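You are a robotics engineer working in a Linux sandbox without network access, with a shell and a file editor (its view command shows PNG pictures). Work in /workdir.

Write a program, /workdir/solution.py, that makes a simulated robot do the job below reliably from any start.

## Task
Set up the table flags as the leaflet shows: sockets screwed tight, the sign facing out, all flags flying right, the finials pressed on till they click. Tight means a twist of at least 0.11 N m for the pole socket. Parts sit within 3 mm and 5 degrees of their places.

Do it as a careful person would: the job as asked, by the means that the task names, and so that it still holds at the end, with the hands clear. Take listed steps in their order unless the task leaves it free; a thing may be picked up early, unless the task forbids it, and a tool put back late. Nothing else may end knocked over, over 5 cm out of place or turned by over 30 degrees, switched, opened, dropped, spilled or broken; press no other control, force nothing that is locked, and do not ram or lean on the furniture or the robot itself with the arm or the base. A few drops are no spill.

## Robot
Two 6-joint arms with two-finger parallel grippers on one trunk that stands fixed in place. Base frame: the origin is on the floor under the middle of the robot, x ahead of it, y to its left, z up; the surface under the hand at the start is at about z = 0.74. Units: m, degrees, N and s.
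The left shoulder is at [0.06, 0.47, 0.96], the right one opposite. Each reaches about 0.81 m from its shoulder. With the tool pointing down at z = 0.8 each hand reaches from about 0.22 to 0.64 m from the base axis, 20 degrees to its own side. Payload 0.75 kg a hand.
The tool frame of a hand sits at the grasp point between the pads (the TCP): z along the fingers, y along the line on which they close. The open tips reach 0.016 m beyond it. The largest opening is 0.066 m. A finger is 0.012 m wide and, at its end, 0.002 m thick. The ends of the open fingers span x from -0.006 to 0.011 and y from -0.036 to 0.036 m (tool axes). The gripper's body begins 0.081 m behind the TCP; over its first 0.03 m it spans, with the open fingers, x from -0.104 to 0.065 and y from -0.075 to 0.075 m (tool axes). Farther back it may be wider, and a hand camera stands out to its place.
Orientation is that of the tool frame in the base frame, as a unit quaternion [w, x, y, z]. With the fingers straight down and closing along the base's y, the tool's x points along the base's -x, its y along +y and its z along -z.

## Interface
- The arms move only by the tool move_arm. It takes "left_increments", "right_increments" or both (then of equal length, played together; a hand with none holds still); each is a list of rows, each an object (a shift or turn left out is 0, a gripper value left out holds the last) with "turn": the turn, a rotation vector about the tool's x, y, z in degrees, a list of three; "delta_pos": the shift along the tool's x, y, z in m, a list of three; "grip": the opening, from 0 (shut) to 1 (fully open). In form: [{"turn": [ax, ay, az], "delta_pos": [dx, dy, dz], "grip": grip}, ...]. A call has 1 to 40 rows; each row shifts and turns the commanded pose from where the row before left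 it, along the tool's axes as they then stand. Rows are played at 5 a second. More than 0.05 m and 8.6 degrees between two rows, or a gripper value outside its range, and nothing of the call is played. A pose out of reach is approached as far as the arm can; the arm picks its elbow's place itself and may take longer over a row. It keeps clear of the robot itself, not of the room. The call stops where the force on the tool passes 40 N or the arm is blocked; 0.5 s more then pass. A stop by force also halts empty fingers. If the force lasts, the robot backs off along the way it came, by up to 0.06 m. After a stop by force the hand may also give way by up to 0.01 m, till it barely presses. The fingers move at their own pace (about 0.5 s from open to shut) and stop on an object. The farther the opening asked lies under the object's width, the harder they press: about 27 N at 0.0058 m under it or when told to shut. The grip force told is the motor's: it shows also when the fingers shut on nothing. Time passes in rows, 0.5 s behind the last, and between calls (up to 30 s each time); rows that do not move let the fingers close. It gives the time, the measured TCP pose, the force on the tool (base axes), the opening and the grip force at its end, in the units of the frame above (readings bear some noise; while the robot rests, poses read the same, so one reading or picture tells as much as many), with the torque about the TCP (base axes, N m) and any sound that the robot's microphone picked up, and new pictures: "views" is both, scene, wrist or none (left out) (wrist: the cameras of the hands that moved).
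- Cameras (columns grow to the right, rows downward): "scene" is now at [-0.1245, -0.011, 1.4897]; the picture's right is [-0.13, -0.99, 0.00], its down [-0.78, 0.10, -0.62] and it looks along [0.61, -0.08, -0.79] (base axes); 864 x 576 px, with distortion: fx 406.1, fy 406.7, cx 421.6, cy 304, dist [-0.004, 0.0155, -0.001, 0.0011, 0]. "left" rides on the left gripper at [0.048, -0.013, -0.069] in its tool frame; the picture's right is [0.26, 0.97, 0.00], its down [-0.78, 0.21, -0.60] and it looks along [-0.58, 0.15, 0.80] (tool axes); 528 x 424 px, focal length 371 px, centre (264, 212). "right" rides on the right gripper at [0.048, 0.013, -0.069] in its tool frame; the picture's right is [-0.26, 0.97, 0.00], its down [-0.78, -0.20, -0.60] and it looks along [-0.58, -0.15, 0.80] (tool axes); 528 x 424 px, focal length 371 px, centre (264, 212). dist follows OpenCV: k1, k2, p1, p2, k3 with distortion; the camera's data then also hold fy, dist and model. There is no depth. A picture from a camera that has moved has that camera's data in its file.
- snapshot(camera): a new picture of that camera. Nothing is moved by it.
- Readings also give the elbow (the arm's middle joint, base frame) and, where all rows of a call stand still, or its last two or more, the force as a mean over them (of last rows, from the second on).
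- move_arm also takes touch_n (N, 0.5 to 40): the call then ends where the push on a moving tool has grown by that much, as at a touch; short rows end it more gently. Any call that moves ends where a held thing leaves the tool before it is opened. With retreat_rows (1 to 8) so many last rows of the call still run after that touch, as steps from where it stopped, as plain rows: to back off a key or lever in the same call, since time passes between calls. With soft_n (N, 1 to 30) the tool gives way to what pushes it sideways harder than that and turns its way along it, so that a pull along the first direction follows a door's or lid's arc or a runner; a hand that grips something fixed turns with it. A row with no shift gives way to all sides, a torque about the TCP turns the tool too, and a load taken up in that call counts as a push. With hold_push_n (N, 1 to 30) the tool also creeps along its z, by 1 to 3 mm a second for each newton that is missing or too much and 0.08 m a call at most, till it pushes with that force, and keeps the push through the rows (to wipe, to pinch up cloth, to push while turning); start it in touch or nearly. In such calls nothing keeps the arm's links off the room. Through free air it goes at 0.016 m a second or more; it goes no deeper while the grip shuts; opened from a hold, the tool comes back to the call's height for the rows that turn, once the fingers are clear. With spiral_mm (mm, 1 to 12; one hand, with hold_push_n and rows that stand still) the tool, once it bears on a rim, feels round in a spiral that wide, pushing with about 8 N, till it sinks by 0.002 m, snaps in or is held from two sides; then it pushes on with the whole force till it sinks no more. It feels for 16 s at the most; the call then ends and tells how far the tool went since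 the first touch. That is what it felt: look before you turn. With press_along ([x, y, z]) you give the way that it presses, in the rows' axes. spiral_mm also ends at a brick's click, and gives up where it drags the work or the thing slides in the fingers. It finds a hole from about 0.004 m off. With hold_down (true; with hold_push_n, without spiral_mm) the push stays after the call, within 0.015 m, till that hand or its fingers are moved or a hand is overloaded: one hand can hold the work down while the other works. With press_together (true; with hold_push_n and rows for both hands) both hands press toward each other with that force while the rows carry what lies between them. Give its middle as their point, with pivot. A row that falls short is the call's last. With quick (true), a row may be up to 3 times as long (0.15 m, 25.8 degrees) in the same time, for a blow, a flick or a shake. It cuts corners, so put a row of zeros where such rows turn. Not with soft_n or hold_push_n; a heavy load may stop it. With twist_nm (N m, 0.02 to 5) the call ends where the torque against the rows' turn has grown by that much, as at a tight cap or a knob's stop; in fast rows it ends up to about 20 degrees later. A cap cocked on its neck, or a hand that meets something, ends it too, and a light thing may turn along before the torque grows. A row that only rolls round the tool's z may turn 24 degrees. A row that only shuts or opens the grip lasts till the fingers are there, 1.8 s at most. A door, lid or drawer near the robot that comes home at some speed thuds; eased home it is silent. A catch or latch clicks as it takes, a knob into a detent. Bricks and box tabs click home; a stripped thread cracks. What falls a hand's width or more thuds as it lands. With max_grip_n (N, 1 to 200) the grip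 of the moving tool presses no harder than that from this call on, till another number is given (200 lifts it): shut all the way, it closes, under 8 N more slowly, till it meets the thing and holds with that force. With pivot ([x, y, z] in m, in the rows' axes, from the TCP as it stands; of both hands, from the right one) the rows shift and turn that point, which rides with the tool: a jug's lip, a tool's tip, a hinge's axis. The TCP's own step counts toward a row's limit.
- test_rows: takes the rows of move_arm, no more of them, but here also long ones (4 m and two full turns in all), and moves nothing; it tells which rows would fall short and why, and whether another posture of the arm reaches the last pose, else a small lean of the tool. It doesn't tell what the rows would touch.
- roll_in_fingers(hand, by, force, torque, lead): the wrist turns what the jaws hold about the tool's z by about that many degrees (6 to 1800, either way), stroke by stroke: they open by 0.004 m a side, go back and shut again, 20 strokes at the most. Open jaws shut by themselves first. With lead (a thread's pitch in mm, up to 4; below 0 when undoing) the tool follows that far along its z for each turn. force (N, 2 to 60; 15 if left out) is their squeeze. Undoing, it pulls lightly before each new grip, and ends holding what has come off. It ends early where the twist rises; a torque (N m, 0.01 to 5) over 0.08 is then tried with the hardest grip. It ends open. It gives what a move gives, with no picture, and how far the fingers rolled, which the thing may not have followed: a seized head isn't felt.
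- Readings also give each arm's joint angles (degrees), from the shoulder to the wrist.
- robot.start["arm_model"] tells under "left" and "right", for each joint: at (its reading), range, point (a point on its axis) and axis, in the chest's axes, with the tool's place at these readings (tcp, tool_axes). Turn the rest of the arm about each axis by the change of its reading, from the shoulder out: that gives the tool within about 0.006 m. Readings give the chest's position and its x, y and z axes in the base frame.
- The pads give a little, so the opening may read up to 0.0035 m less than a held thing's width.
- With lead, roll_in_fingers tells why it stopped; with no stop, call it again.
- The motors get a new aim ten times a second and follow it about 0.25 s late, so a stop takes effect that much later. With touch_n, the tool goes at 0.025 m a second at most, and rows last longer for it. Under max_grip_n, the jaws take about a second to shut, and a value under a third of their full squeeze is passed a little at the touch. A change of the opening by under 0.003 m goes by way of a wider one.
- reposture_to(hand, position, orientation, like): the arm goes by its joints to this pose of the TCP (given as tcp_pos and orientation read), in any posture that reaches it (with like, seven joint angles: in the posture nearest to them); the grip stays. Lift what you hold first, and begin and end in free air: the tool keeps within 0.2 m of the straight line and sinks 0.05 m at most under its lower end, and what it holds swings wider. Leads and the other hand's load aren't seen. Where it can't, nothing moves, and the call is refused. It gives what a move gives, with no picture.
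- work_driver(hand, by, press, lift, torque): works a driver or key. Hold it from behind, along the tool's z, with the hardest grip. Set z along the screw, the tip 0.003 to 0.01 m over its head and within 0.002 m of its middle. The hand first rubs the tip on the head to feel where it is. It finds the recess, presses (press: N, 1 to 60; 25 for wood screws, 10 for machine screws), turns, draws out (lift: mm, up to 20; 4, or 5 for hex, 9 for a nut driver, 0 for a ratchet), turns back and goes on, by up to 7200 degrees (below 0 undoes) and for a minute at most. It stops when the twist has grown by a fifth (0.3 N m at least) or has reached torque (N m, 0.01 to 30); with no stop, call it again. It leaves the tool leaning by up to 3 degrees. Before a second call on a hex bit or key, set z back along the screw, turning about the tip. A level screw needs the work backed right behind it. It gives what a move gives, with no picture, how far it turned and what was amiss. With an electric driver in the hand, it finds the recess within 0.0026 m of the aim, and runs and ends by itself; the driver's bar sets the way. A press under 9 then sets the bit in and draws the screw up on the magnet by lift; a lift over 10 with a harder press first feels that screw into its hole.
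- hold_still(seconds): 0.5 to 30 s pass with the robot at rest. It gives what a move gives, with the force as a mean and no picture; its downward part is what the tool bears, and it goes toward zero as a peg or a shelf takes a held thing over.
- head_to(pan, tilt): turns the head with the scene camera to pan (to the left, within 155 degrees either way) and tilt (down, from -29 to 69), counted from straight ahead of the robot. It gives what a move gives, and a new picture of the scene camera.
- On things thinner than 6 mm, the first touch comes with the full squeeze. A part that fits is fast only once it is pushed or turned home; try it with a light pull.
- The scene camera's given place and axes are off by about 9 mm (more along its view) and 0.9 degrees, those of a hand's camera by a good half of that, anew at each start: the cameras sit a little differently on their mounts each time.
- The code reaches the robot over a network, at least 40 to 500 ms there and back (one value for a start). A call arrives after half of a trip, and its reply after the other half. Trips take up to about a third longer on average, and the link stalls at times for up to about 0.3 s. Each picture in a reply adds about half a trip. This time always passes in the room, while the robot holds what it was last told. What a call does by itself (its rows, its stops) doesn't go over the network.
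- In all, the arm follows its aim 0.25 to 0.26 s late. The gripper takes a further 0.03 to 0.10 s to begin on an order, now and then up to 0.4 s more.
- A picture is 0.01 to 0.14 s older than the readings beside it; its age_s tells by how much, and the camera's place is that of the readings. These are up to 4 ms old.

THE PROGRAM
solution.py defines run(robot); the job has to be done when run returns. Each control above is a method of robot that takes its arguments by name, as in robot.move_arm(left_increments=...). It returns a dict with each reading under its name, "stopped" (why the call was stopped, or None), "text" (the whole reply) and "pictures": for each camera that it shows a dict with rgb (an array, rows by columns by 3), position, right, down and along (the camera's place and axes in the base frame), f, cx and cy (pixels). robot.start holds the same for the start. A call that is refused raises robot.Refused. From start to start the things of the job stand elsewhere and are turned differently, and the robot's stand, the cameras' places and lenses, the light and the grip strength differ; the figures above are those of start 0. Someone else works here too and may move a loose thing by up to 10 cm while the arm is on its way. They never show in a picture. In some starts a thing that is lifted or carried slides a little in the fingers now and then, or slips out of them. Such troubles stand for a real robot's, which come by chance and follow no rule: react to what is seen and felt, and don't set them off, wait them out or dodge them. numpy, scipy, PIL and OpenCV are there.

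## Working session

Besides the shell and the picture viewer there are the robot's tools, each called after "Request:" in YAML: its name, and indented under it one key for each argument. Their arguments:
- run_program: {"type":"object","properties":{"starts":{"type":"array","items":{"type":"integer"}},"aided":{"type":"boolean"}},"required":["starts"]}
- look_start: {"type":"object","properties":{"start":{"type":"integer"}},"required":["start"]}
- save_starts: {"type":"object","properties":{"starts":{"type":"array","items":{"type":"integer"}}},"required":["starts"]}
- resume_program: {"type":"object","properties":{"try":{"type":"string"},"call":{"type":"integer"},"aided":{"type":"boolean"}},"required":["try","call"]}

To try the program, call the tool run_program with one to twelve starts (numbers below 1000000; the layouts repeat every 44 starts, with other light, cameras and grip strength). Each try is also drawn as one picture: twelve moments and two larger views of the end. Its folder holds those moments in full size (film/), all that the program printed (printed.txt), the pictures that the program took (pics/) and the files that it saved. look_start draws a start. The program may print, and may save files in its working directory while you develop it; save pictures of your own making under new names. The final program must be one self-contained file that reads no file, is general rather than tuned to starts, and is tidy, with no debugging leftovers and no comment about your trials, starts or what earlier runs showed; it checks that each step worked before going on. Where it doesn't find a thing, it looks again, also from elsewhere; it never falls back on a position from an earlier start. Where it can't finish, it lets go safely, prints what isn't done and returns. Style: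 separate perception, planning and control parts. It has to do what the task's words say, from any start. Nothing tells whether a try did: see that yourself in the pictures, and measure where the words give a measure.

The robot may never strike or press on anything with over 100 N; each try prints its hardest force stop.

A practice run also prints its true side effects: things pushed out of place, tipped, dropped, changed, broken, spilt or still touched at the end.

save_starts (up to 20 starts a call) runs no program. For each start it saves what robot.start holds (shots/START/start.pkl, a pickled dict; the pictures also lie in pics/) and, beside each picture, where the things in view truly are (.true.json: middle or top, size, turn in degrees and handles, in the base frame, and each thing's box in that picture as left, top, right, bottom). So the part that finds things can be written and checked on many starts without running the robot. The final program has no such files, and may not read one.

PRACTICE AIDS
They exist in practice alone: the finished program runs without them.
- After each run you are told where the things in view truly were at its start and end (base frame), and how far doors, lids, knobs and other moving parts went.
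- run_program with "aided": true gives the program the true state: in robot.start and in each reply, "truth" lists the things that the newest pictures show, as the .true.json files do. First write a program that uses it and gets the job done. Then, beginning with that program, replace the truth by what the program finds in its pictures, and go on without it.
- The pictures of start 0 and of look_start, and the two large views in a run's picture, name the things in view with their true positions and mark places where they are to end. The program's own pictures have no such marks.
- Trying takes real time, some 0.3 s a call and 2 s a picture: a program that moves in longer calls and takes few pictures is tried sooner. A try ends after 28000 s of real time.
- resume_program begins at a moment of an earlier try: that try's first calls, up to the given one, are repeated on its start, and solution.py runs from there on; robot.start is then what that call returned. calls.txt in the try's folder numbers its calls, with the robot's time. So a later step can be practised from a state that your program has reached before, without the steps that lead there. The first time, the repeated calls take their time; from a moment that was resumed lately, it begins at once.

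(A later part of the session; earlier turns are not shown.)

```bash
cd /workdir; cat dev/p4_control.py
```

```text
# ======================================================================================
# Control
# ======================================================================================

class Setback(Exception):
    """A step did not work out; the job may try it again."""


class Lost(Setback):
    """A part is not where it was thought to be, and has to be found anew."""


class Servo:
    """Moves one soft arm by joint angles, allowing for the weight and friction that hold each joint back."""

    def __init__(self, robot, side):
        self.robot, self.side, self.linkage = robot, side, Linkage(side)
        self.read(robot.start)
        self.command, self.command_known = self.q, False
        self.drift, self.trim = np.zeros(6), np.zeros((2, 6))
        self.heard_snap = False

    def read(self, reply):
        self.reply = reply
        w, x, y, z = reply[self.side + '_orientation']
        self.told = pose(reply[self.side + '_tcp_pos'], Rotation.from_quat([x, y, z, w]).as_matrix())
        angles = np.delete(reply[self.side + '_joint angles'], 2) * DEG
        miss = self.told[:3, 3] - self.linkage.tool(angles)[:3, 3]
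        self.q = angles + np.linalg.lstsq(self.linkage.jacobian(angles)[:3], miss, rcond=0.05)[0]
        self.opening = reply[self.side + '_opening']
        self.force = np.array(reply[self.side + '_ft_force'])

    def lead(self, q, way):
        """How far each joint's aim must lie from its reading for it to turn this way, or to rest."""
        levers = self.linkage.levers(q)
        slack = JOINT_SLACK + JOINT_LOADED_SLACK * np.abs(levers)
        return -JOINT_SAG * levers + way * slack + np.select([way < 0, way > 0], self.trim, self.trim.mean(0))

    def rows_to(self, aims):
        """The rows that take the command through these joint aims."""
        rows, last = [], self.linkage.tool(self.command)
        for aim in map(self.linkage.tool, aims):
            shift, swing = gap(last, aim)
            for now in between(last, aim, int(max(shift / 0.048, swing / (8.4 * DEG))) + 1):
                step = to_twist(inverse(last) @ now)
                rows.append({'delta_pos': step[:3].tolist(), 'turn': (step[3:] / DEG).tolist()})
                last = now
        return rows

    def take_in(self, reply):
        before = self.q
        self.read(reply)
        self.drift = np.clip(self.drift + (self.q - before) / (0.4 * DEG), -1, 1)
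        self.heard_snap |= bool(re.search(r'heard:.*(snap|click)', reply['text']))
        if 'now the measured one' in reply['text']:
            self.command, self.command_known = self.q, False

    def play(self, aims=(), opening=None, **options):
        """Sets the opening, if one is given, then goes through the aims. False if the robot stopped it."""
        rows = [] if opening is None else [{'grip': float(np.clip(opening / FULL_OPENING, 0, 1))}]
        rows = rows + self.rows_to(aims) or [{}]
        self.command = aims[-1] if len(aims) else self.command
        for first in range(0, len(rows), 40):
            self.take_in(self.robot.move_arm(**{self.side + '_increments': rows[first:first + 40]}, **options))
            if self.reply['stopped']:
                return False
        return True

    def anchor(self):
        """Rows count from the commanded pose, which is not told; where it is unknown, this sets it anew."""
        if self.command_known:
            return
        aim = self.q + self.lead(self.q, np.zeros(6))
        tool = self.linkage.tool(aim)
        try:
            self.take_in(self.robot.reposture_to(
                hand=self.side, position=tool[:3, 3].tolist(), like=np.insert(aim / DEG, 2, 0).tolist(),
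                orientation=np.roll(Rotation.from_matrix(tool[:3, :3]).as_quat(), 1).tolist()))
            self.command, self.command_known = aim, True
        except self.robot.Refused:
            pass

    def follow(self, path, bend=0.0, free=True, exact=False, **options):
        """Goes through joint readings. bend is what a push takes; in free air the friction is learned.

        The motors ignore the last millimetre of a move; an exact one ends in a small roll that wakes them.
        """
        aims, last, way = [], self.q, np.zeros(6)
        for q in path:
            way = np.where(np.abs(q - last) > 0.01 * DEG, np.sign(q - last), way)
            aims.append(q + self.lead(q, way) + bend)
            last = q
        if exact:
            aims.insert(-1, aims[-1] + np.array([0, 0, 0, 0, 0, -1.2 * DEG * (way[5] or 1)]))
        if not self.play(aims, **options):
            return False
        if free:
            short = np.clip(last - self.q, -0.3 * DEG, 0.3 * DEG) * (way != 0)
            self.trim = np.clip(0.97 * self.trim + short * np.where([way < 0, way > 0], 0.3, 0.15), -0.6 * DEG, 0.6 * DEG)
        return True


class Hand(Servo):
    """One arm with its gripper and camera. It takes and gives true poses."""

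    def __init__(self, robot, side, base, parts):
        super().__init__(robot, side)
        self.calibration, self.parts = Calibration(self.linkage, base), parts
        self.mount = inverse(self.told) @ View(robot.start['pictures'][side]).told
        self.home = base @ pose([0.30, -0.40 * self.linkage.sign, 1.08], grip_axes(0.3 * self.linkage.sign, 0))
        self.other, self.load, self.in_hand, self.load_width = None, None, None, 0.0

    @property
    def tool(self):
        return self.calibration.true_tool(self.q, self.drift)

    @property
    def held(self):
        return self.tool @ self.in_hand

    def take_in(self, reply):
        super().take_in(reply)
        if self.load and ('left the tool' in (reply['stopped'] or '') or self.opening < 0.6 * self.load_width - 0.0006):
            part, self.load, self.command, self.command_known = self.load, None, self.q, False
            raise Lost(f'the {part.kind} slipped out of the {self.side} hand')
        if self.load:
            self.load.pose = self.held

    def spheres(self, tool=None):
        """The room that this arm takes, now or with the tool at a given pose."""
        q = self.q if tool is None else self.calibration.joints(tool)
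        return Space(self.calibration, hand_beads(self.opening), None).spheres(q)

    def space(self, opening=None, ignore=(), loaded=False, also=()):
        """The free space for this hand, bare or with its load."""
        moving = hand_beads(self.opening if opening is None else opening)
        if loaded and self.load:
            moving = np.r_[moving, carry_beads(self.in_hand, BEADS[self.load.kind])]
        obstacles = [carry_beads(part.pose, BEADS[part.kind]) for part in self.parts
                     if part is not self.load and part not in ignore]
        if self.other not in ignore:
            obstacles.append(self.other.spheres())
        return Space(self.calibration, moving, np.concatenate([FIXED_BEADS, *obstacles, *also]))

    # ---- moving ----

    def postures(self, tools):
        """Joint readings for a run of tool poses."""
        path, drift, last = [], self.drift, self.q
        for tool in tools:
            q = self.calibration.joints(tool, drift)
            if q is None or np.abs(q - last).max() > 40 * DEG:
                raise Setback(f'the {self.side} arm cannot follow a straight way')
            drift = np.clip(drift + (q - last) / (0.4 * DEG), -1, 1)
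            path.append(q)
            last = q
        return path

    def slide(self, goal, step=0.012, **options):
        """Moves the tool on a straight line."""
        shift, swing = gap(self.tool, goal)
        count = int(max(shift / step, swing / (6 * DEG))) + 1
        return self.follow(self.postures(between(self.tool, goal, count)), **options)

    def nudge(self, goal, point, push=0.0, exact=True, **options):
        """One small move that puts a point of the tool over its place, and may push it down.

        The big joints stick and land coarsely, so small errors are left to the wrist.
        """
        tool, effect = self.tool, self.linkage.jacobian(self.q, point)
        error = np.r_[carry(goal, point) - carry(tool, point), to_twist(goal @ inverse(tool))[3:]]
        care = 1 / np.array([0.25 * MM, 0.25 * MM, 1.5 * MM, 0.7 * DEG, 0.7 * DEG, 0.7 * DEG])
        used = np.ones(6, bool)
        for _ in range(2):
            rows = effect * used * care[:, None]
            step = np.linalg.solve(rows.T @ rows + np.eye(6) / (4 * DEG) ** 2, rows.T @ (error * care))
            used = np.abs(step) >= np.array([0.15, 0.18, 0.22, 0, 0, 0]) * DEG
        count = int(np.linalg.norm(error[:3]) / 0.004) + 1
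        path = list(np.linspace(self.q, self.q + step, count + 1)[1:])
        return self.follow(path, bend=-push * effect[2] / JOINT_STIFFNESS, exact=exact, **options)

    def settle(self, goal, point=PAD, tolerance=0.001, angle=1.5 * DEG, rounds=4):
        """Corrects the tool's pose till a point that rides with it is over its place."""
        for _ in range(rounds):
            miss = carry(goal, point) - carry(self.tool, point)
            if np.hypot(*miss[:2]) < tolerance and abs(miss[2]) < 0.002 and gap(self.tool, goal)[1] < angle:
                return
            self.nudge(goal, point)

    def travel(self, goal, opening=None):
        """Goes round whatever is in the way to a pose in free air."""
        self.anchor()
        space = self.space(max(self.opening, opening or 0), loaded=True)
        target = space.posture(goal)
        way = None if target is None else space.route(self.q, target) or space.route(self.q, target, margin=0.006)
        if way is None:
            raise Setback(f'the {self.side} hand has no free way')
        for q in way:
            if not self.follow(space.steps(self.q, q, 0.03, 7.5 * DEG), opening=opening):
                raise Setback(f'the {self.side} hand was stopped on its way: {self.reply["stopped"]}')
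            opening = None

    def go_home(self):
        if gap(self.tool, self.home)[0] > 0.03:
            self.travel(self.home)

    def grip(self, opening, force=200):
        self.play(opening=opening, max_grip_n=force)

    # ---- looking ----

    def finger_solids(self):
        return fingers(self.opening) + fingers(self.opening, KNUCKLE)

    def picture(self):
        """A picture from the hand at rest, with the fingers of both hands as its covers."""
        self.play(views='wrist')
        view = View(self.reply['pictures'][self.side])
        view.pose = self.tool @ self.mount
        view.covers = ([solid.at(inverse(self.mount)) for solid in self.finger_solids()]
                       + [solid.at(inverse(view.pose) @ self.other.tool) for solid in self.other.finger_solids()])
        return view

    def find_mount(self):
        """Measures the camera's place on the hand from the fingers in its pictures."""
        sights = []
        for opening in (0.046, FULL_OPENING):
            self.grip(opening)
            view = self.picture()
            view.covers = []
            sights.insert(0, Sight(view, [[finger] for finger in fingers(self.opening)], inverse(self.mount)))
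        fit = fit_pose(sights, np.eye(4), seen_from(self.mount, spread(np.array([3.5, 3.5, 6]), 0.35)), tries=6)
        if fit.support > 0.45:
            self.mount = inverse(fit.pose) @ self.mount
        return fit

    def landmarks(self, with_board):
        groups = [PLINTH, SLOT_RIM] + [part.solids() for part in self.parts if part.fitted and part.kind == 'socket']
        groups += [[STUD[0].at(pose(stud))] for stud in STUDS
                   if not any(np.linalg.norm(part.foot - stud) < 0.03 for part in self.parts)]
        return groups + ([BOARD] + [[solid] for solid in WOODWORK] if with_board else [])

    def find_load(self, view):
        """How the load sits in the fingers; where it fits badly, it may have slid or swung in them."""
        sight = sight_of(view, self.load.kind, self.in_hand, inverse(self.mount))
        pads = inverse(self.in_hand) @ pose(PAD)
        fit = fit_pose([sight], self.in_hand, seen_from(pads, spread(np.array([2, 0.8, 2]), np.array([1.5, 3, 1.5]))))
        if fit.support < 0.6:
            wide = seen_from(pads, spread(np.array([5, 0.8, 5]), np.array([2, 9, 2])))
            fit = max(fit, fit_pose([sight], self.in_hand, wide, tries=6), key=lambda fit: fit.score)
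        return fit

    def look(self, with_board=False):
        """Takes a picture, and measures in it how the load sits and where the hand is by the plinth."""
        view = self.picture()
        if self.load:
            view.load_fit = self.find_load(view)
            if view.load_fit.good:
                self.in_hand = view.load_fit.pose
            view.covers += [solid.at(inverse(self.mount) @ self.in_hand) for solid in SHAPES[self.load.kind]]
        tool, view.doubt = self.calibration.predict(self.q, self.drift)
        raised = [part for part in self.parts if part.foot[2] > PLINTH_Z - 0.005 and part is not self.load]
        screens = [solid for part in raised if not (part.fitted and part.kind == 'socket') for solid in part.solids()]
        view.fit = fit_pose([Sight(view.behind(screens), self.landmarks(with_board), inverse(self.mount))],
                            inverse(tool), seen_from(tool, view.doubt))
        if view.fit.support > 0.45 and view.fit.points > 40:
            before, view.doubt = view.doubt, seen_from(inverse(tool), view.fit.covariance)
            self.calibration.correct(to_twist(inverse(tool) @ inverse(view.fit.pose)), before, view.doubt)
        view.pose = self.tool @ self.mount
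        if self.load:
            self.load.pose = self.held
        return view

    def find(self, view, kind, guess, doubt):
        """Fits a part near a guessed pose in one of this hand's pictures."""
        doubt = doubt + seen_from(inverse(guess) @ self.tool, view.doubt)
        return fit_pose([sight_of(view, kind, guess, inverse(view.pose))], guess, doubt)
```

```bash
cd /workdir; cat dev/p5_skills.py
```

```text
# ---- taking and passing parts ----

WIDTH = {'socket': 0.0184, 'finial': 0.0166, 'pole': 0.008, 'flag': 0.014, 'sign': 0.004}
LEAST_SUPPORT = {'socket': 0.55, 'finial': 0.55, 'pole': 0.35, 'flag': 0.35, 'sign': 0.35}


def look_at(hands, spot, slope):
    """Has the hand that can do it best take a picture of a spot: (hand, view)."""
    options = [(*viewpoint(hand.space(FULL_OPENING, ignore=[hand.other]), hand.mount, spot, slope), hand) for hand in hands]
    _, tool, hand = min(options, key=lambda option: option[0])
    if tool is None:
        raise Setback('no hand can get a close look')
    hand.other.go_home()
    hand.travel(tool, FULL_OPENING)
    return hand, hand.look()


def close_on(hand, part, tool, doubt):
    """Goes to a tool pose on a part, following the part with the camera, and shuts the fingers on it."""
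    on_part, where = inverse(part.pose) @ tool, part.pose
    middle = pose(carry(on_part, PAD))
    hand.travel(backed(tool), OPENING[part.kind])
    for distance, share in ((0.018, 1.0), (0.0, 0.1)):
        fit = hand.find(hand.look(), part.kind, where, seen_from(middle, doubt * share))
        if not fit.good or fit.support < LEAST_SUPPORT[part.kind]:
            raise Lost(f'the {part.kind} is not where it was')
        where = part.pose = fit.pose
        hand.slide(backed(where @ on_part, distance))
    hand.settle(where @ on_part)
    hand.grip(0)
    log('    opening', mm(hand.opening), hand.reply[hand.side + '_finger_force'])  #dev
    if abs(hand.opening + 0.0014 - (0.002 if on_cloth(part.kind, inverse(on_part)) else WIDTH[part.kind])) > 0.0022:
        raise Lost(f'the fingers missed the {part.kind}')
    hand.load, hand.load_width, hand.in_hand = part, hand.opening, inverse(hand.tool) @ where


def take(hand, part, hold, giver=None):
    """Grips a part as planned, and lifts it or has the giver let go of it."""
    space = hand.space(OPENING[part.kind], ignore=[part] if giver else [part, hand.other])
    tool = visit(space, part.kind, part.pose, 0.0 if giver else LIFT, hold.in_hand)[1]
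    if tool is None:
        raise Setback(f'the {hand.side} hand cannot reach the {part.kind}')
    if giver:
        close_on(hand, part, tool, spread(3.5, 2.0))
        let_go(giver)
    else:
        hand.other.go_home()
        close_on(hand, part, tool, resting_doubt(part.pose, 4, 2, 1.5, 0.4 if part.upright else 3))
        hand.slide(shifted(hand.tool, LIFT * UP), step=0.006)
    if not hand.look().load_fit.good and hand.load_width < 0.002:
        hand.load = None
        raise Lost(f'the {part.kind} did not come along')


def let_go(hand):
    """Opens the fingers and draws them back."""
    part, hand.load = hand.load, None
    hand.grip(OPENING[part.kind])
    hand.slide(backed(hand.tool))


def hover(hand, where, rise):
    """Brings the load to rise above a pose. Gives the tool's pose for the load at that pose."""
    kind = hand.load.kind
    _, tool, raised = visit(hand.space(OPENING[kind], ignore=[hand.other]), kind, where, rise, hand.in_hand)
    if tool is None:
        raise Setback(f'the {hand.side} hand cannot bring the {kind} to its place')
    hand.other.go_home()
    hand.travel(raised)
    hand.look()
    return tool


def aligned(hand, where):
    """The tool's pose that has the load at this pose; all but the sign keep their own heading."""
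    held = hand.held
    if hand.load.kind != 'sign':
        where = pose(where[:3, 3], turn_between(held[:3, 2], where[:3, 2]) @ held[:3, :3])
    return where @ inverse(hand.in_hand)


def sink(hand, mouth, depth, force):
    """Lowers the load into a mouth till it stops under a push of force, or snaps in. Gives how deep it went."""
    foot, push = hand.in_hand[:3, 3], 0.0
    level = aligned(hand, mouth)
    for _ in range(40):
        reached = mouth[2, 3] - hand.held[2, 3]
        stride = 0.002 if push else np.clip(depth - reached - 0.002, 0.003, 0.025 if reached > 0.005 else 0.003)
        hand.nudge(shifted(level, -(reached + stride) * mouth[:3, 2]), foot, push, free=reached + stride < -0.002)
        gained = mouth[2, 3] - hand.held[2, 3] - reached
        log('      sink', push, mm(hand.held[:3, 3] - mouth[:3, 3]), hand.force)  #dev
        if gained < 0.0008 and push >= force or reached + gained > depth + 0.005 or hand.heard_snap:
            break
        if gained < 0.0008 or gained > 0.002:
            push = np.clip(push + (force / 2 if gained < 0.0008 else -force / 2), 0, force)
    reached = mouth[2, 3] - hand.held[2, 3]
    hand.follow([hand.q], free=False)
    return reached


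def set_down(hand, station):
    """Stands the load on the board and lets go of it."""
    part, hand.heard_snap = hand.load, False
    hover(hand, station, 0.015)
    hand.settle(aligned(hand, shifted(station, 0.006 * UP)), hand.in_hand[:3, 3])
    sink(hand, station, 0.004, 1.0)
    part.pose = pose(np.r_[hand.held[:2, 3], station[2, 3]])
    let_go(hand)


def lay_down(hand):
    """Leaves the load on a free spot of the board."""
    part = hand.load
    space = hand.space(OPENING[part.kind], ignore=[hand.other])
    spots = [pose([x, y, BOARD_Z]) for x, y in product((-0.12, -0.06, -0.02), np.arange(-0.2, 0.31, 0.05))]
    spots = [spot for spot in spots if cdist(carry_beads(spot, BEADS[part.kind])[:, :3], space.obstacles[:, :3]).min() > 0.03]
    if spots:
        set_down(hand, min(spots, key=lambda spot: visit(space, part.kind, spot, 0.015, hand.in_hand)[0]))


def hand_over(giver, station, seat, rise):
    """Passes the load to the other hand in the air, in a grasp that serves at the seat."""
    part, taker = giver.load, giver.other
    hover(giver, station, 0.0)
    opening = OPENING[part.kind]
    fits = grasp_costs(taker.space(opening, ignore=[part, giver]), part.kind, FITTING_GRASPS[part.kind], seat, rise)
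    space = taker.space(opening, ignore=[part], also=[giver.spheres(backed(giver.tool))])
    hold = best_grasp(space, part.kind, fits, part.pose, 0.0)[1]
    if hold is None:
        raise Setback(f'the {taker.side} hand cannot take the {part.kind} over')
    take(taker, part, hold, giver)


def fetch(hands, part, seat, rise):
    """Gets a part into a hand that can bring it to its seat, and gives that hand."""
    for _ in range(3):
        way = plan_carry(hands, part, seat, rise)
        if way.hand is None:
            raise Setback(f'neither hand can bring the {part.kind} to its place')
        log('plan', part.kind, '%.1f' % way.cost, way.hand.side, way.station is not None and mm(way.station[:3, 3]))  #dev
        if way.hand.load is not part:
            take(way.hand, part, way.hold)
        if way.station is None:
            return way.hand
        if part.kind not in SET_DOWN:
            hand_over(way.hand, way.station, seat, rise)
            return way.hand.other
        set_down(way.hand, way.station)
    raise Setback(f'the {part.kind} could not be passed on')


# ---- fitting one part into another ----

@dataclass
class Joint:
    """How deep a part goes over or into its bearer, how hard it is pushed, and how well it must be aimed."""
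    depth: float
    force: float
    tolerance: float
    angle: float = 1.5 * DEG

    @property
    def rise(self):
        return self.depth + 0.014


JOINTS = {'socket': Joint(0.007, 2, 0.0010), 'sign': Joint(0.007, 3, 0.0010, 0.6 * DEG),
          'pole': Joint(0.027, 3, 0.0007), 'flag': Joint(HEIGHT['mast'], 3, 0.0007), 'finial': Joint(0.0074, 5, 0.0007)}
BEARER_DOUBT = {'socket': spread(np.array([1.5, 1.5, 0.5]), 0.5), 'pole': spread(np.array([1.5, 1.5, 0.7]), 0.9),
                'mast': spread(np.array([2, 2, 0.7]), np.array([1, 1, 2.5]))}


def mouth_of(kind, where):
    top = carry(where, HEIGHT[kind] * UP)
    return pose(top, where[:3, :3] if kind == 'slot' else turn_between(UP, where[:3, 2]))


class Aim:
    """Where a hand must take its load's foot to meet the top of a bearer, as pictures of both have shown it."""

    def __init__(self, hand, bearer):
        self.hand, self.bearer, self.watcher = hand, bearer, None
        self.pose, self.doubt = mouth_of(bearer.kind, bearer.pose), spread(2.5, 0.8)

    @property
    def miss(self):
        """The load's pose as seen from the mouth."""
        return to_twist(inverse(self.pose) @ self.hand.held)

    def post_watcher(self, tools):
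        """Brings the other hand's camera to the side, clear of this hand at the given poses."""
        hand, other = self.hand, self.hand.other
        space = other.space(FULL_OPENING, also=[hand.spheres(tool) for tool in tools])
        sight = self.bearer.top - carry(hand.tool, hand.mount[:3, 3])
        slope, width = (18 * DEG, 0.0) if self.bearer.kind in BEARER_DOUBT else (32 * DEG, 0.15)
        tool = viewpoint(space, other.mount, self.bearer.top, slope, width, across=sight)[1]
        if tool is not None:
            other.travel(tool, FULL_OPENING)
            self.watcher = other

    def find_bearer(self, hand, view):
        """The bearer in a picture. What belongs to the plinth is as well known as the hand's place."""
        kind, where = self.bearer.kind, self.bearer.pose
        if kind in BEARER_DOUBT:
            return hand.find(view, kind, where, BEARER_DOUBT[kind])
        return replace(view.fit, pose=where, covariance=seen_from(inverse(where) @ hand.tool, view.doubt))

    def take_in(self, load, bearer):
        """Takes in the fits of the load and of the bearer, both from one picture."""
        if not (load.good and bearer.good):
            return
        believed = self.hand.held
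        seen = self.pose @ inverse(mouth_of(self.bearer.kind, bearer.pose)) @ load.pose
        frame = inverse(pose(load.pose[:3, 3]))
        noise = (seen_from(frame @ load.pose, load.covariance) + seen_from(frame @ bearer.pose, bearer.covariance)
                 + spread(0.15, 0.2))
        keyed = self.bearer.kind == 'slot'
        swing = to_twist(believed @ inverse(seen))[3:] if keyed else np.cross(seen[:3, 2], believed[:3, 2])
        gain = self.doubt @ np.linalg.inv(self.doubt + noise)
        step = gain @ np.r_[believed[:3, 3] - seen[:3, 3], swing]
        self.pose = pose(self.pose[:3, 3] + step[:3], turn(step[3:] * [1, 1, keyed]) @ self.pose[:3, :3])
        self.doubt = self.doubt - gain @ self.doubt
        log('    aim step', mm(step[:3]), dg(step[3:]), 'miss', mm(self.miss[:3]), dg(self.miss[3:]), 'sd', mm(np.sqrt(np.diag(self.doubt))[:3]))  #dev

    def observe(self, jolt=0.0):
        """Looks with both cameras. After a touch the load may have shifted by jolt, in mm and degrees."""
        hand, watcher = self.hand, self.watcher
        before = hand.held
        view = hand.look()
        self.pose = hand.held @ inverse(before) @ self.pose
        shift, swing = gap(before, hand.held)
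        self.doubt = self.doubt + spread(0.6 + jolt + shift / MM, 0.3 + jolt + swing / DEG)
        self.take_in(replace(view.load_fit, pose=hand.held), self.find_bearer(hand, view))
        if watcher:
            view = watcher.look()
            bearer = self.find_bearer(watcher, view.behind(hand.load.solids()))
            guess = mouth_of(self.bearer.kind, bearer.pose) @ inverse(self.pose) @ hand.held
            self.take_in(watcher.find(view, hand.load.kind, guess, spread(2.0 + jolt / 2, 1.0 + jolt)), bearer)

    def line_up(self, joint, offset):
        """Brings the load just over a pose that is given from the mouth, till the pictures show it there."""
        hand = self.hand
        for count in range(5):
            height = 0.003 if count or hand.held[2, 3] < (self.pose @ offset)[2, 3] + 0.009 else 0.007
            goal = aligned(hand, shifted(self.pose @ offset, height * UP))
            hand.settle(goal, hand.in_hand[:3, 3], 0.8 * joint.tolerance, joint.angle, rounds=6)
            self.observe()
            goal = aligned(hand, self.pose @ offset)
            miss = (hand.held - self.pose @ offset)[:3, 3]
            if np.hypot(*miss[:2]) < joint.tolerance and gap(hand.tool, goal)[1] < 1.5 * joint.angle and miss[2] < 0.006:
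                return


def withdraw(hand, height):
    hand.slide(shifted(hand.tool, height * UP), step=0.006, free=False)


def plug(aim, joint, offset):
    """One try to put a round part on, aimed a little aside. True if it went all the way."""
    hand = aim.hand
    aim.line_up(joint, pose(offset))
    reached = sink(hand, aim.pose @ pose(offset), joint.depth, joint.force)
    log('    depth', mm(reached))  #dev
    if hand.heard_snap if hand.load.kind == 'finial' else reached > 0.9 * joint.depth - 0.0022:
        return True
    withdraw(hand, max(reached, 0) + 0.004)
    return False


SIGN_TILT, SIGN_INSET, SIGN_DIP = 4 * DEG, 0.004, 0.0045
SIGN_PROBES = np.array([-0.4, -1.1, 0.3, -1.8, 1.0, -0.4, -2.5, 1.7]) * MM


def tilted_sign(end, tilt, corner):
    """The sign's pose from the slot's mouth, with the lower corner of one end so far from its place."""
    pivot = np.array([0, end * 0.06, 0])
    return pose(pivot + corner, turn([-end * tilt, 0, 0])) @ pose(-pivot)


def highest_corner(offset):
    """The height of the sign's higher foot corner, from a twist of its pose."""
    return offset[2] + 0.06 * abs(offset[3])


def slot_in(aim, joint, offset):
    """One try to put the sign in: a corner first, then along to the slot's end, then level. True if it is in."""
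    hand = aim.hand
    end = np.sign(hand.tool[1, 0] - 0.5 * hand.tool[1, 2])

    def corner():
        return carry(hand.in_hand, [0, end * 0.06, 0])

    def corner_from_mouth():
        return carry(inverse(aim.pose) @ hand.tool, corner())

    def over(aside, inset, height, tilt=SIGN_TILT):
        return aligned(hand, aim.pose @ tilted_sign(end, tilt, [aside, -end * inset, height]))

    aim.line_up(joint, tilted_sign(end, SIGN_TILT, [0, -end * SIGN_INSET, 0]))
    for aside in SIGN_PROBES + offset[0] / 3:
        hand.settle(over(aside, SIGN_INSET, 0.0025), corner(), 0.0004, joint.angle, rounds=3)
        for depth in (0.0005, 0.003, SIGN_DIP):
            hand.nudge(over(aside, SIGN_INSET, -depth), corner(), free=False, exact=depth < 0.001)
        aim.observe(jolt=0.7)
        log('    probe', mm(aside), mm(corner_from_mouth()), plinth(hand.robot))  #dev
        if corner_from_mouth()[2] < -0.002:
            break
        withdraw(hand, 0.003)
    else:
        return False
    aside = corner_from_mouth()[0]
    for beyond in (0.003, 0.005):
        for height, share in ((-SIGN_DIP, 1), (-0.006, 0.6), (-0.007, 0.3), (-0.0075, 0)):
            hand.nudge(over(aside, -beyond, height, share * SIGN_TILT), corner(), free=False, exact=False)
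        sink(hand, aim.pose @ pose([aside, end * 0.001, 0]), joint.depth, joint.force)
        aim.observe(jolt=2.0)
        if abs(aim.miss[0]) < 0.0035 and highest_corner(aim.miss) < -0.0025:
            return True
        if corner_from_mouth()[2] > -0.002:
            break
    withdraw(hand, 0.012)
    return False


SEARCH_OFFSETS = np.array([(0, 0, 0), (0, 0, 0), (-1, 0.6, 0), (1, 0.6, 0), (0, -1.2, 0)]) * MM


def mate(hand, bearer, seat):
    """Puts the load over or into its bearer, and keeps hold of it. Gives the hand that has the best view of it."""
    kind, hand.heard_snap = hand.load.kind, False
    joint = JOINTS[kind]
    seated = hover(hand, seat, joint.rise)
    aim = Aim(hand, bearer)
    aim.post_watcher([seated, backed(seated)])
    for offset in SEARCH_OFFSETS:
        aim.observe(jolt=0.5)
        if (slot_in if kind == 'sign' else plug)(aim, joint, offset):
            return aim.watcher if aim.watcher and kind == 'sign' else hand
    raise Setback(f'the {kind} does not go onto the {bearer.kind}')


def swing_flag(hand):
    """Turns the held flag round its pole till it flies to the right."""
    for _ in range(3):
        error = yaw_of(hand.held)
        if abs(error) < 1.0 * DEG:
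            return
        count = int(abs(error) / (4 * DEG)) + 1
        flags = [hand.held @ pose(rotation=turn_z(-error * k / count)) for k in range(1, count + 1)]
        hand.follow(hand.postures([flag @ inverse(hand.in_hand) for flag in flags]), free=False)
        hand.look()


# ---- screwing ----

THREAD_TURN, THREAD_LENGTH = 1090 * DEG, 0.003
SNUG_TWIST, TIGHT_TWIST = 0.10, 0.15


class Screwing:
    """Turns a socket down its stud: in long strokes by its neck, then in short ones by its knurled base."""

    def __init__(self, socket, stud):
        self.socket, self.stud, self.turned, self.arc, self.hold = socket, stud, 0.0, None, None

    def tool_at(self, heading):
        self.socket.pose = pose(self.stud + max(0, 1 - self.turned / THREAD_TURN) * THREAD_LENGTH * UP)
        return pose(self.socket.foot, turn_z(heading)) @ inverse(self.hold.in_hand)

    def heading(self):
        return self.arc.outward + yaw_of(pose(rotation=turn_z(-self.arc.outward)) @ self.arc.hand.tool)

    def sweep(self, goal, step, **options):
        hand, start = self.arc.hand, self.heading()
        headings = np.linspace(start, goal, int(abs(goal - start) / step) + 2)[1:]
        return hand.follow(hand.postures([self.tool_at(heading) for heading in headings]), **options)

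    def stroke(self, centre, half, step, twist):
        """One grip and turn. True if the twist rose to the given limit."""
        hand = self.arc.hand
        centre = np.clip(centre, self.arc.low + half, self.arc.high - half)
        self.sweep(centre + half, 7.5 * DEG)
        hand.settle(self.tool_at(centre + half), tolerance=0.0007)
        start = self.heading()
        hand.grip(0)
        width = hand.opening
        if not 0.014 < width < 0.030:
            raise Setback('the fingers missed the socket')
        stopped = not self.sweep(centre - half, step, twist_nm=twist, free=False)
        self.turned += start - self.heading()
        log('stroke', dg([start - self.arc.outward, self.heading() - self.arc.outward]), 'total', dg(self.turned), twist, stopped, mm(width), mm((self.tool_at(self.heading()) - hand.tool)[:3, 3]), hand.reply[hand.side + '_ft_torque'][2], peek(hand, self.stud))  #dev
        hand.grip(width + 0.011)
        hand.anchor()
        return stopped

    def approach(self, hold, heading, distances):
        hand, self.hold = self.arc.hand, hold
        for distance in distances:
            hand.look()
            hand.slide(backed(self.tool_at(heading), distance))

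    def tighten(self, hands):
        arc = self.arc = max((widest_arc(hand, self.socket) for hand in hands), key=lambda arc: arc.merit)
        if arc.hand is None:
            raise Setback('neither hand can turn the socket')
        hand, short = arc.hand, min(16 * DEG, (arc.high - arc.low) / 2)
        middle, self.hold = np.clip(arc.outward, arc.low + short, arc.high - short), neck_grasp(arc.lean)
        log('arc', hand.side, dg([arc.low - arc.outward, arc.high - arc.outward]), arc.lean)  #dev
        hand.other.go_home()
        hand.travel(backed(self.tool_at(middle)), 0.030)
        self.approach(neck_grasp(arc.lean), middle, (0.018, 0.0))
        while self.turned < THREAD_TURN - 70 * DEG:
            half = min(arc.high - arc.low, THREAD_TURN - 50 * DEG - self.turned) / 2
            if self.stroke(middle, half, 6 * DEG, SNUG_TWIST) and self.turned > 0.85 * THREAD_TURN:
                break
        self.sweep(middle, 7.5 * DEG)
        hand.grip(0.040)
        self.approach(base_grasp(arc.lean), middle, (0.008, 0.0))
        stops = 0
        for _ in range(14):
            stops += self.stroke(middle, short, 2 * DEG, TIGHT_TWIST) and self.turned > THREAD_TURN - 30 * DEG
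            if stops >= 2 and self.turned > THREAD_TURN + 30 * DEG or stops >= 5:
                break
        hand.slide(backed(hand.tool))
        for each in hands:
            each.calibration.loosen()
        hand.look()
        if stops < 2:
            raise Setback('the socket does not get tight')
```

```bash
cd /workdir; cat dev/p6_job.py; cat dev/xbase.py dev/xall.py dev/devtools.py; cat off.py rec.py sub.py summ.sh
```

```text
# ======================================================================================
# The job
# ======================================================================================

PLACES = ('right', 'middle', 'left')
FLAG_COLOURS = ('purple', 'orange', 'teal')
KIT = ([('pole', 'brass')] * 3 + [('flag', colour) for colour in FLAG_COLOURS] + [('sign', 'red')]
       + [('socket', 'brass')] * 3 + [('finial', 'brass')] * 3)
HEAD_POSES = ((0, 52), (18, 58), (-18, 58), (0, 44))
LOOKOUTS = [np.array([x, y, BOARD_Z]) for x, y in product((0.1, -0.1), (0.25, 0.0, -0.25))]
SEATED_DOUBT = {'socket': spread(np.array([1.5, 1.5, 3]), 1.5), 'pole': spread(np.array([1.5, 1.5, 4]), 1.5),
                'sign': spread(np.array([0.7, 1.5, 3]), np.array([2.5, 1, 0.6])), 'finial': spread(4, 3),
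                'flag': spread(np.array([3, 4, 4]), np.array([2, 1.5, 3]))}
POLE_LEAN = 2 * DEG
TRIES = 5


class Job:
    """Keeps track of the parts, and takes the leaflet's steps in their order."""

    def __init__(self, robot):
        self.robot, self.hands, self.fitted = robot, [], {}
        self.parts = [Part('pole', pose(cup)) for cup in CUPS]
        self.chosen, self.screwing = None, {}

    # ---- finding things ----

    def overviews(self):
        """Pictures of the board from one head pose after the other, each with the board's pose."""
        for pan, tilt in HEAD_POSES:
            view = View(self.robot.head_to(pan=pan, tilt=tilt)['pictures']['scene'])
            board = find_board(view)
            if board is not None:
                yield view, board

    def views(self):
        """Pictures to search for parts in: the head's first, then the hands'."""
        for hand in self.hands:
            hand.go_home()
        yield from (view for view, _ in self.overviews())
        for spot in LOOKOUTS:
            yield look_at(self.hands, spot, 70 * DEG)[1]

    def take_stock(self, view):
        """Replaces what is known of the loose parts by what a picture shows."""
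        survey = Survey(view)
        found = [part for part in self.parts if part.fitted]
        found += [pole for pole in (Part('pole', pose(cup)) for cup in CUPS) if survey.shows(pole) > 0.25]
        for part in found:
            survey.explain(part.solids())
        for kind, colour in KIT:
            if sum((part.kind, part.colour) == (kind, colour) for part in found) < KIT.count((kind, colour)):
                where = survey.search(kind, colour)
                if where is not None:
                    found.append(Part(kind, where, colour))
                    survey.explain(found[-1].solids())
        self.parts[:] = found
        log_stock(self, view)  #dev

    def choose(self, kind, colour):
        """Finds a loose part of this kind; those farthest right go first, as the places do."""
        for view in self.views():
            self.take_stock(view)
            loose = [part for part in self.parts if (part.kind, part.colour) == (kind, colour) and not part.fitted]
            for part in sorted(loose, key=lambda part: part.foot[1]):
                if kind not in SET_DOWN or self.inspect(part):
                    return part
        raise Setback(f'no {kind} is to be found')

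    def inspect(self, part):
        """Has a close look at how a small part stands or lies. False if it isn't there."""
        middle = (part.foot + part.top) / 2
        _, view = look_at(self.hands, middle, 50 * DEG)
        fit = identify(view, part.kind, middle)
        log_identify(self, view, part, fit)  #dev
        if fit.support < LEAST_SUPPORT[part.kind]:
            return False
        part.pose = fit.pose
        if part.upright:
            part.pose = pose(np.r_[part.foot[:2], surface_z(part.foot)])
        return True

    # ---- the steps ----

    def prepare(self):
        """Finds the board, and learns where the cameras sit and how the arms bend."""
        board = next((board for _, board in self.overviews()), None)
        if board is None:
            raise Setback('the board is not to be found')
        if not self.hands:
            left, right = self.hands = [Hand(self.robot, side, inverse(board), self.parts) for side in ('left', 'right')]
            left.other, right.other = right, left
        for hand in self.hands:
            hand.anchor()
            hand.slide(shifted(hand.tool, max(0, hand.home[2, 3] - hand.tool[2, 3]) * UP), step=0.03)
        self.take_stock(next(self.views()))
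        for hand in self.hands:
            hand.find_mount()
            for tool in calibration_poses(hand):
                hand.travel(tool)
                hand.look(with_board=True)
            hand.go_home()

    def install(self, kind, colour, bearer, place):
        """Fits a part of the kit onto its bearer, and checks that it stays there."""
        joint = JOINTS[kind]
        seat = mouth_of(bearer.kind, bearer.pose) @ pose(-joint.depth * UP)
        part = self.chosen = self.chosen or self.choose(kind, colour)
        hand = fetch(self.hands, part, seat, joint.rise)
        viewer = mate(hand, bearer, seat)
        if kind == 'flag':
            swing_flag(hand)
        let_go(hand)
        fit = viewer.find(viewer.look(), kind, shifted(seat, 0.001 * UP), SEATED_DOUBT[kind])
        offset = to_twist(inverse(seat) @ fit.pose)
        log('  seated', kind, mm(offset[:3]), dg(offset[3:]))  #dev
        if not fit.good:
            raise Lost(f'the {kind} did not stay on the {bearer.kind}')
        if (highest_corner(offset) if kind == 'sign' else offset[2]) > max(0.004, joint.depth / 4) and kind != 'finial':
            part.pose = fit.pose
            raise Setback(f'the {kind} is not all the way down')
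        part.pose, part.fitted = seat, True
        self.fitted[kind, place], self.chosen = part, None

    def fit_socket(self, place):
        self.install('socket', 'brass', Part('stud', pose(STUDS[place])), place)

    def fit_sign(self):
        self.install('sign', 'red', Part('slot', pose(SLOT)), 1)

    def fit_pole(self, place):
        self.install('pole', 'brass', self.fitted['socket', place], place)

    def fit_flag(self, place):
        pole = self.fitted['pole', place]
        self.install('flag', FLAG_COLOURS[place], pole, place)
        pole.pose = pose(pole.foot, turn([POLE_LEAN, 0, 0]))
        self.fitted['flag', place].pose = pole.pose @ pose(COLLAR * UP)

    def fit_finial(self, place):
        self.install('finial', 'brass', Part('mast', self.fitted['flag', place].pose), place)

    def trim_flag(self, place):
        """Checks from above that a flag flies to the right, and turns it if it doesn't."""
        flag = self.fitted['flag', place]
        for _ in range(4):
            hand, view = look_at(self.hands, carry(flag.pose, [0, -0.05, 0.07]), 65 * DEG)
            fit = hand.find(view, 'flag', flag.pose, spread(2, np.array([1, 1, 12])))
            log('  flag yaw', dg(yaw_of(fit.pose)))  #dev
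            if not fit.good:
                raise Setback('the flag is not to be seen')
            flag.pose = flag.pose @ pose(rotation=turn_z(yaw_of(fit.pose) - yaw_of(flag.pose)))
            if abs(yaw_of(flag.pose)) < 2.5 * DEG:
                return
            hand, tool = plan_swing(self.hands, flag)
            if hand is None:
                raise Setback('neither hand can turn the flag')
            hand.other.go_home()
            upright = flag.pose @ pose(rotation=turn_z(-yaw_of(flag.pose)))
            close_on(hand, flag, tool, spread(2, 1.5))
            swing_flag(hand)
            let_go(hand)
            flag.pose = upright
        raise Setback('the flag does not stay turned')

    def steps(self):
        """What is to be done, in order: (name, action)."""
        yield 'finding the board', self.prepare
        for place, name in enumerate(PLACES):
            yield f'putting the {name} socket on', partial(self.fit_socket, place)
            yield f'screwing the {name} socket tight', partial(self.tighten_socket, place)
        yield 'putting the sign in', self.fit_sign
        for words, action in (('putting the {} pole in', self.fit_pole), ('putting the {} flag on', self.fit_flag),
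                              ('pressing the {} finial on', self.fit_finial), ('setting the {} flag right', self.trim_flag)):
            for place, name in enumerate(PLACES):
                yield words.format(name), partial(action, place)

    def tighten_socket(self, place):
        self.screwing.setdefault(place, Screwing(self.fitted['socket', place], STUDS[place])).tighten(self.hands)

    # ---- when something goes wrong ----

    def recover(self, setback):
        """Frees the empty hands and takes them out of the way."""
        if isinstance(setback, Lost) and not any(hand.load for hand in self.hands):
            self.chosen = None
        for hand in self.hands:
            with suppress(Setback):
                if not hand.load and gap(hand.tool, hand.home)[0] > 0.03:
                    hand.grip(min(hand.opening + 0.016, FULL_OPENING))
                    hand.anchor()
                    hand.slide(backed(hand.tool, 0.03))
            with suppress(Setback):
                if not hand.load:
                    hand.go_home()

    def attempt(self, name, action):
        for _ in range(TRIES):
            log('STEP', name, self.robot.calls, self.robot.last['time_s'])  #dev
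            try:
                action()
                return True
            except Setback as setback:
                print(f'{name}: {setback}')
                log('SETBACK', setback)  #dev
                self.recover(setback)
        return False

    def finish(self):
        """Lays down whatever is still held, and takes the hands clear."""
        for hand in self.hands:
            if hand.load:
                with suppress(Setback):
                    lay_down(hand)
        self.recover(None)


def run(robot):
    job = Job(robot)
    steps = list(job.steps())
    while steps and job.attempt(*steps[0]):
        steps.pop(0)
    job.finish()
    print('Not done: ' + '; '.join(name for name, _ in steps) if steps else 'The table flags are set up.')
SAVE = False
RECORD = False
_fit_pose = fit_pose
def fit_pose(sights, guess, covariance, tries=3):
    f = _fit_pose(sights, guess, covariance, tries)
    if RECORD and sights[0].view.size[0] < 600 and len(sights) == 1 and tries > 2:
        v = sights[0].view; flat = lambda s: (s.points, s.tone)
        _FITS.append(dict(call=_SPY[0].calls, focal=v.focal, centre=v.centre, covers=[flat(c) for c in v.covers], groups=[[flat(s) for s in g] for g in sights[0].groups], to_camera=sights[0].to_camera, guess=guess, cov=covariance, pose=f.pose, support=f.support, n=_N[0], truth=getattr(_SPY[0], 'truth', None), B=_SPY[0].B))
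        pickle.dump(_FITS.pop(), _FITF); _FITF.flush()
    return f
_FITS = []; _FITF = open('fits.pkl', 'wb'); _SPY = [None]
_look = Hand.look
def look(h, with_board=False):
    t0 = h.tool; v = _look(h, with_board); e = to_twist(inverse(t0) @ h.tool)
    s = f'{h.side[0]} look {_N[0] + 1} c{h.robot.calls} sup {v.fit.support:.2f}/{v.fit.points} inn {mm(e[:3])} {dg(np.linalg.norm(e[3:]))}'
    items = [(h.landmarks(with_board), inverse(v.pose), (255, 0, 0))]
    cov = v.covers
    if h.load:
        f = v.load_fit; c = centre(h.load)
        s += f' held {f.support:.2f}/{f.points} pad {mm(carry(inverse(h.in_hand), PAD))} c {mm(c)} tilt {dg(angle_between(h.load.axis, UP))} T {truth_near(h.robot, h.load.kind, c)}'
        v.covers = cov[:8]
        items.append(([SHAPES[h.load.kind]], inverse(h.mount) @ h.in_hand, (0, 255, 0)))
    log(s); show(v, items, h.load.kind if h.load else ''); v.covers = cov; v.items = items
    return v
Hand.look = look
_find = Hand.find
def overlay(h, v, kind, f):
    if SAVE: pickle.dump(dict(rgb=v.rgb, focal=v.focal, centre=v.centre, pose=v.pose, covers=[c.points for c in v.covers], kind=kind, fit=f.pose), open(f'dbg/{_N[0]:03d}_{kind}.pkl', 'wb'))
    _N[0] -= 1; cov = v.covers; v.covers = cov[:8]
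    v.items.append(([SHAPES[kind]], inverse(v.pose) @ f.pose, (0, 255, 255)))
    show(v, v.items, h.load.kind if h and h.load else ''); v.covers = cov
def find(h, v, kind, guess, doubt):
    f = _find(h, v, kind, guess, doubt); p = Part(kind, f.pose); c = centre(p)
    log(f'    find {kind} {f.support:.2f}/{f.points} moved {mm(f.pose[:3, 3] - guess[:3, 3])} c {mm(c)} tilt {dg(angle_between(p.axis, UP))} T {truth_near(h.robot, kind.replace("mast", "flag"), c)}')
    overlay(h, v, kind, f)
    return f
Hand.find = find
_mount = Hand.find_mount
def find_mount(h):
    f = _mount(h); log(h.side, 'mount %.2f' % f.support, mm(f.pose[:3, 3])); return f
Hand.find_mount = find_mount
def centre(p): return carry(p.pose, [0, -0.0525 if p.kind in ('flag', 'mast') else 0, HEIGHT[p.kind.replace('mast', 'flag')] / 2])
def plinth(robot):
    t = [t for t in getattr(robot, 'truth', []) if t['name'] == 'flag plinth']
    return t and (mm(t[0]['centre'] - robot.B)[:2], t[0]['yaw'])
def peek(h, stud):
    if not PEEK: return ''
    h.robot.snapshot(camera=h.side); return truth_near(h.robot, 'socket', stud), plinth(h.robot)
PEEK = False
def log_stock(job, view):
    out = []
    for p in job.parts:
        if p.fitted: continue
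        c = centre(p); t = [t for t in getattr(job.robot, 'truth', []) if NAMES.get(t['name']) == p.kind]
        e = min([np.linalg.norm((t['centre'] - job.robot.B - c)[:2]) for t in t], default=-.001)
        out.append('%s%s%.0f' % (p.kind[:2], '' if p.upright else 'L', e * 1000))
    log('stock', ' '.join(out), 'plinth', plinth(job.robot))
    show(view, [([p.solids() for p in job.parts], inverse(view.pose), (0, 255, 255))], 'scene')
def log_identify(job, view, part, f):
    p = Part(part.kind, f.pose); c = centre(p)
    log(f'    identify {p.kind} {f.support:.2f}/{f.points} c {mm(c)} tilt {dg(angle_between(p.axis, UP))} T {truth_near(job.robot, p.kind, c)}')
    overlay(None, view, p.kind, f)
def spy(robot):
    robot = _SPY[0] = Spy(robot); T = robot.start.get('truth'); robot.B = np.zeros(3)
    if T: robot.B = np.array([t for t in T if t['name'] == 'flag board'][0]['centre']) * [1, 1, 0]
    return robot
class _P(pickle.Pickler):
    def persistent_id(self, o):
        if isinstance(o, Spy): return 'ROBOT'
        if isinstance(o, dict) and 'text' in o and 'stopped' in o: return 'REPLY'
        return o.__name__ if isinstance(o, type) and o.__name__ in globals() and o.__module__ == Hand.__module__ else None
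def save_job(job, k):
    with open(f'ck_{k}_{job.robot.calls}.pkl', 'wb') as f: _P(f).dump((job.robot.calls, job.robot.B, k, job))
def load_job(path, robot):
    robot = _SPY[0] = Spy(robot)
    class U(pickle.Unpickler):
        def persistent_load(self, n): return robot if n == 'ROBOT' else robot.start if n == 'REPLY' else globals()[n]
    robot.calls, robot.B, k, job = U(open('/workdir/runs/' + path, 'rb')).load()
    return job, k
def do_steps(job, which):
    steps = list(job.steps())
    for k in which:
        if k: save_job(job, k)
        if not job.attempt(*steps[k]): print('FAILED', steps[k][0]); break
    job.finish(); log('END', job.robot.calls, job.robot.last['time_s'])
_PLAYF = open('plays.pkl', 'wb')
_play = Servo.play
def play(h, aims=(), opening=None, **o):
    q0, c0 = h.q, h.command
    try: return _play(h, aims, opening, **o)
    finally:
        pickle.dump(dict(call=h.robot.calls, side=h.side, q0=q0, c0=c0, aims=np.array(aims), q=h.q, force=h.force, torque=np.array(h.reply[h.side + '_ft_torque']), trim=h.trim, stopped=h.reply['stopped'], tag=TAG[0], want=getattr(h, 'want', None), load=bool(getattr(h, 'load', None))), _PLAYF); _PLAYF.flush(); h.want = None
Servo.play = play
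_follow = Servo.follow
def follow(h, path, bend=0.0, free=True, exact=False, **o):
    h.want = (path[-1], bend, free, exact); return _follow(h, path, bend, free, exact, **o)
Servo.follow = follow
TAG = ['']
RECORD = True
def run(robot):
    job = Job(spy(robot))
    do_steps(job, range(len(list(job.steps()))))


# ---------------- development only ----------------
import os, pickle, time
np.set_printoptions(precision=4, suppress=True, linewidth=200)
_LOGF = None
def log(*a):
    global _LOGF
    if _LOGF is None: _LOGF = open('dev.txt', 'w')
    print(*a, file=_LOGF, flush=True)
def mm(v): return (np.asarray(v) * 1000).round(1)
def dg(v): return (np.asarray(v) / DEG).round(1)
_N = [0]
_TIMES = open('times.txt', 'w')
def show(view, items=(), name=''):
    im = cv2.resize(view.rgb, None, fx=2, fy=2, interpolation=cv2.INTER_CUBIC)
    for groups, M, col in items:
        for g in groups:
            for _, pts, _ in view.outline(g, M, 4):
                for u in view.pixels(pts): cv2.circle(im, (int(u[0] * 2 + 1), int(u[1] * 2 + 1)), 1, col, -1)
    _N[0] += 1
    os.makedirs('dbg', exist_ok=True)
    if view.size[0] < 600: im = im[::-1, ::-1].copy()
    cv2.putText(im, f'{_N[0]} {name}', (10, 30), 0, 1, (255, 255, 0), 2)
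    cv2.imwrite(f'dbg/{_N[0]:03d}_{name}.jpg', im[..., ::-1], [cv2.IMWRITE_JPEG_QUALITY, 88])
def extra(r):
    return ' | '.join(l for l in r['text'].split('\n') if l and not l.startswith(('time_s', 'left_', 'right_', 'chest', 'head pan', 'left joints allow', 'right joints allow', 'pictures')))
class Spy:
    def __init__(self, robot): self._r = robot; self.calls = 0; self.last = robot.start; self.B = None
    def __getattr__(self, n):
        f = getattr(self._r, n)
        if not callable(f) or isinstance(f, type): return f
        def g(**k):
            t0 = time.time(); r = f(**k); self.calls += 1; print(self.calls, n, '%.2f' % (time.time() - t0), '%.1f' % (r.get('time_s', 0) - self.last.get('time_s', 0)), len(r.get('pictures') or {}), '%.1f' % time.process_time(), file=_TIMES, flush=True); self.last = r if 'time_s' in r else self.last
            if 'truth' in r and r.get('pictures'): self.truth = r['truth']
            e = extra(r)
            if e: log(f'   [call {self.calls} t={r.get("time_s")}] {e[:300]}')
            return r
        return g
NAMES = {'pole socket': 'socket', 'ball finial': 'finial', 'flag pole': 'pole', 'welcome sign': 'sign', 'teal flag': 'flag', 'orange flag': 'flag', 'purple flag': 'flag'}
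def truth_near(spy, kind, p):
    c = [t for t in getattr(spy, 'truth', []) if NAMES.get(t['name']) == kind]
    if not c: return None
    t = min(c, key=lambda t: np.linalg.norm(np.array(t['centre']) - spy.B - p))
    return "%s %d %d" % (mm(np.array(t["centre"]) - spy.B).astype(int), t["yaw"], t["tilt"])
def checkpoint(name, robot, *things):
    hands = [t for t in things if isinstance(t, Hand)]
    keep = [(h.robot, h.reply) for h in hands]
    for h in hands: h.robot = h.reply = None
    import copyreg, io
    class P(pickle.Pickler):
        def persistent_id(self, o): return o.__name__ if isinstance(o, type) and o.__name__ in globals() and o.__module__ == Hand.__module__ else None
    with open(f'ck_{name}.pkl', 'wb') as f: P(f).dump((robot.calls, robot.B, things))
    for h, k in zip(hands, keep): h.robot, h.reply = k
    log('CHECKPOINT', name, 'call', robot.calls)
def restore(path, robot):
    class U(pickle.Unpickler):
        def persistent_load(self, n): return globals()[n]
    calls, B, things = U(open('/workdir/runs/' + path, 'rb')).load()
    robot = Spy(robot); robot.calls = calls; robot.B = B
    for h in things:
        if isinstance(h, Hand): h.robot = robot; h.read(robot.start)
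    return (robot,) + tuple(things)
from lib import *
import pickle, json
np.set_printoptions(precision=3, suppress=True, linewidth=200)
NAMES = {'pole socket': 'socket', 'ball finial': 'finial', 'flag pole': 'pole', 'welcome sign': 'sign', 'teal flag': 'flag', 'orange flag': 'flag', 'purple flag': 'flag'}
class FR: pass
def load(n):
    r = FR(); r.start = pickle.load(open(f'/workdir/shots/{n}/start.pkl','rb'))
    T = json.load(open(f'/workdir/shots/{n}/pics/000_scene.true.json'))['things']
    B = np.array([t for t in T if t['name'] == 'flag board'][0]['centre']) * [1, 1, 0]
    parts = []
    for t in T:
        k = NAMES.get(t['name'])
        if k:
            p = np.array(t['centre']) - B; p[2] = t['foot_top_z'][0]
            if k == 'flag': p[1] = -0.265
            parts.append(Part(k, pose(p), t['name'].split()[0]))
    L, R = (Hand(r, s, pose(-B), parts) for s in ('left', 'right'))
    L.other, R.other = R, L
    return r, B, parts, L, R, T
def heading(h, p):
    d = p - carry(h.calibration.base, h.linkage.shoulder); return np.arctan2(d[1], d[0])
import lib as _lib
def ck(path):
    class U(pickle.Unpickler):
        def persistent_load(self, n): return None if n in ('ROBOT','REPLY') else getattr(_lib, n)
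    calls, B, k, job = U(open('/workdir/runs/' + path, 'rb')).load()
    return job, B
def plays(run):
    f=open(f'/workdir/runs/{run}/plays.pkl','rb'); out=[]
    while True:
        try: out.append(pickle.load(f))
        except EOFError: return out
from off import *
import glob
from PIL import Image
def records(run):
    f=open(f'/workdir/runs/{run}/fits.pkl','rb')
    while True:
        try: yield pickle.load(f)
        except EOFError: return
def sight_of(run,r):
    calls=[int(l.split()[0]) for l in open(f'/workdir/runs/{run}/times.txt') if l.split()[4]!='0']
    pics=sorted(glob.glob(f'/workdir/runs/{run}/pics/*.png'),key=lambda p:int(p.split('/')[-1].split('_')[0]))
    g=[pics[calls.index(r['call'])-len(calls)]]
    v=View(dict(rgb=np.array(Image.open(g[0]).convert('RGB')),f=r['focal'][0],fy=r['focal'][1],cx=r['centre'][0]+.5,cy=r['centre'][1]+.5,right=[1,0,0],down=[0,1,0],along=[0,0,1],position=[0,0,0]))
    v.covers=[Solid(*c) for c in r['covers']]; v.pose=inverse(r['to_camera'])
    return Sight(v,[[Solid(*s) for s in g] for g in r['groups']],r['to_camera'])
def truth(r,name):
    t=[t for t in r['truth'] if t['name']==name]
    return t and ((np.array(t[0]['centre'])-r['B'])*1000,t[0]['tilt'],t[0]['yaw'])
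def sub(f,a,b,n=1):
    f='/workdir/dev/'+f; s=open(f).read(); assert a in s,(f,a); open(f,'w').write(s.replace(a,b,n))
def cut(f,a,b,new):
    f='/workdir/dev/'+f; s=open(f).read(); i=s.index(a); j=s.index(b,i) if b else len(s); open(f,'w').write(s[:i]+new+s[j:])
#!/bin/bash
# summ.sh NNN: short summary of each start of a run
for d in /workdir/runs/$1_*; do echo "== $(basename $d) $(grep ^END $d/dev.txt) | probes $(grep -c '^    probe' $d/dev.txt) | tries $(awk '/^STEP/{if(n>1)printf "%s:%d ",s,n; n=0; s=$4 $5} /^    depth/{n++} END{if(n>1)printf "%s:%d",s,n}' $d/dev.txt) | yaw $(grep '  flag yaw' $d/dev.txt | awk '{printf "%s ",$3}')"; grep -E "heard" $d/dev.txt | grep -v snap | cut -c1-100 | head -3; done
```

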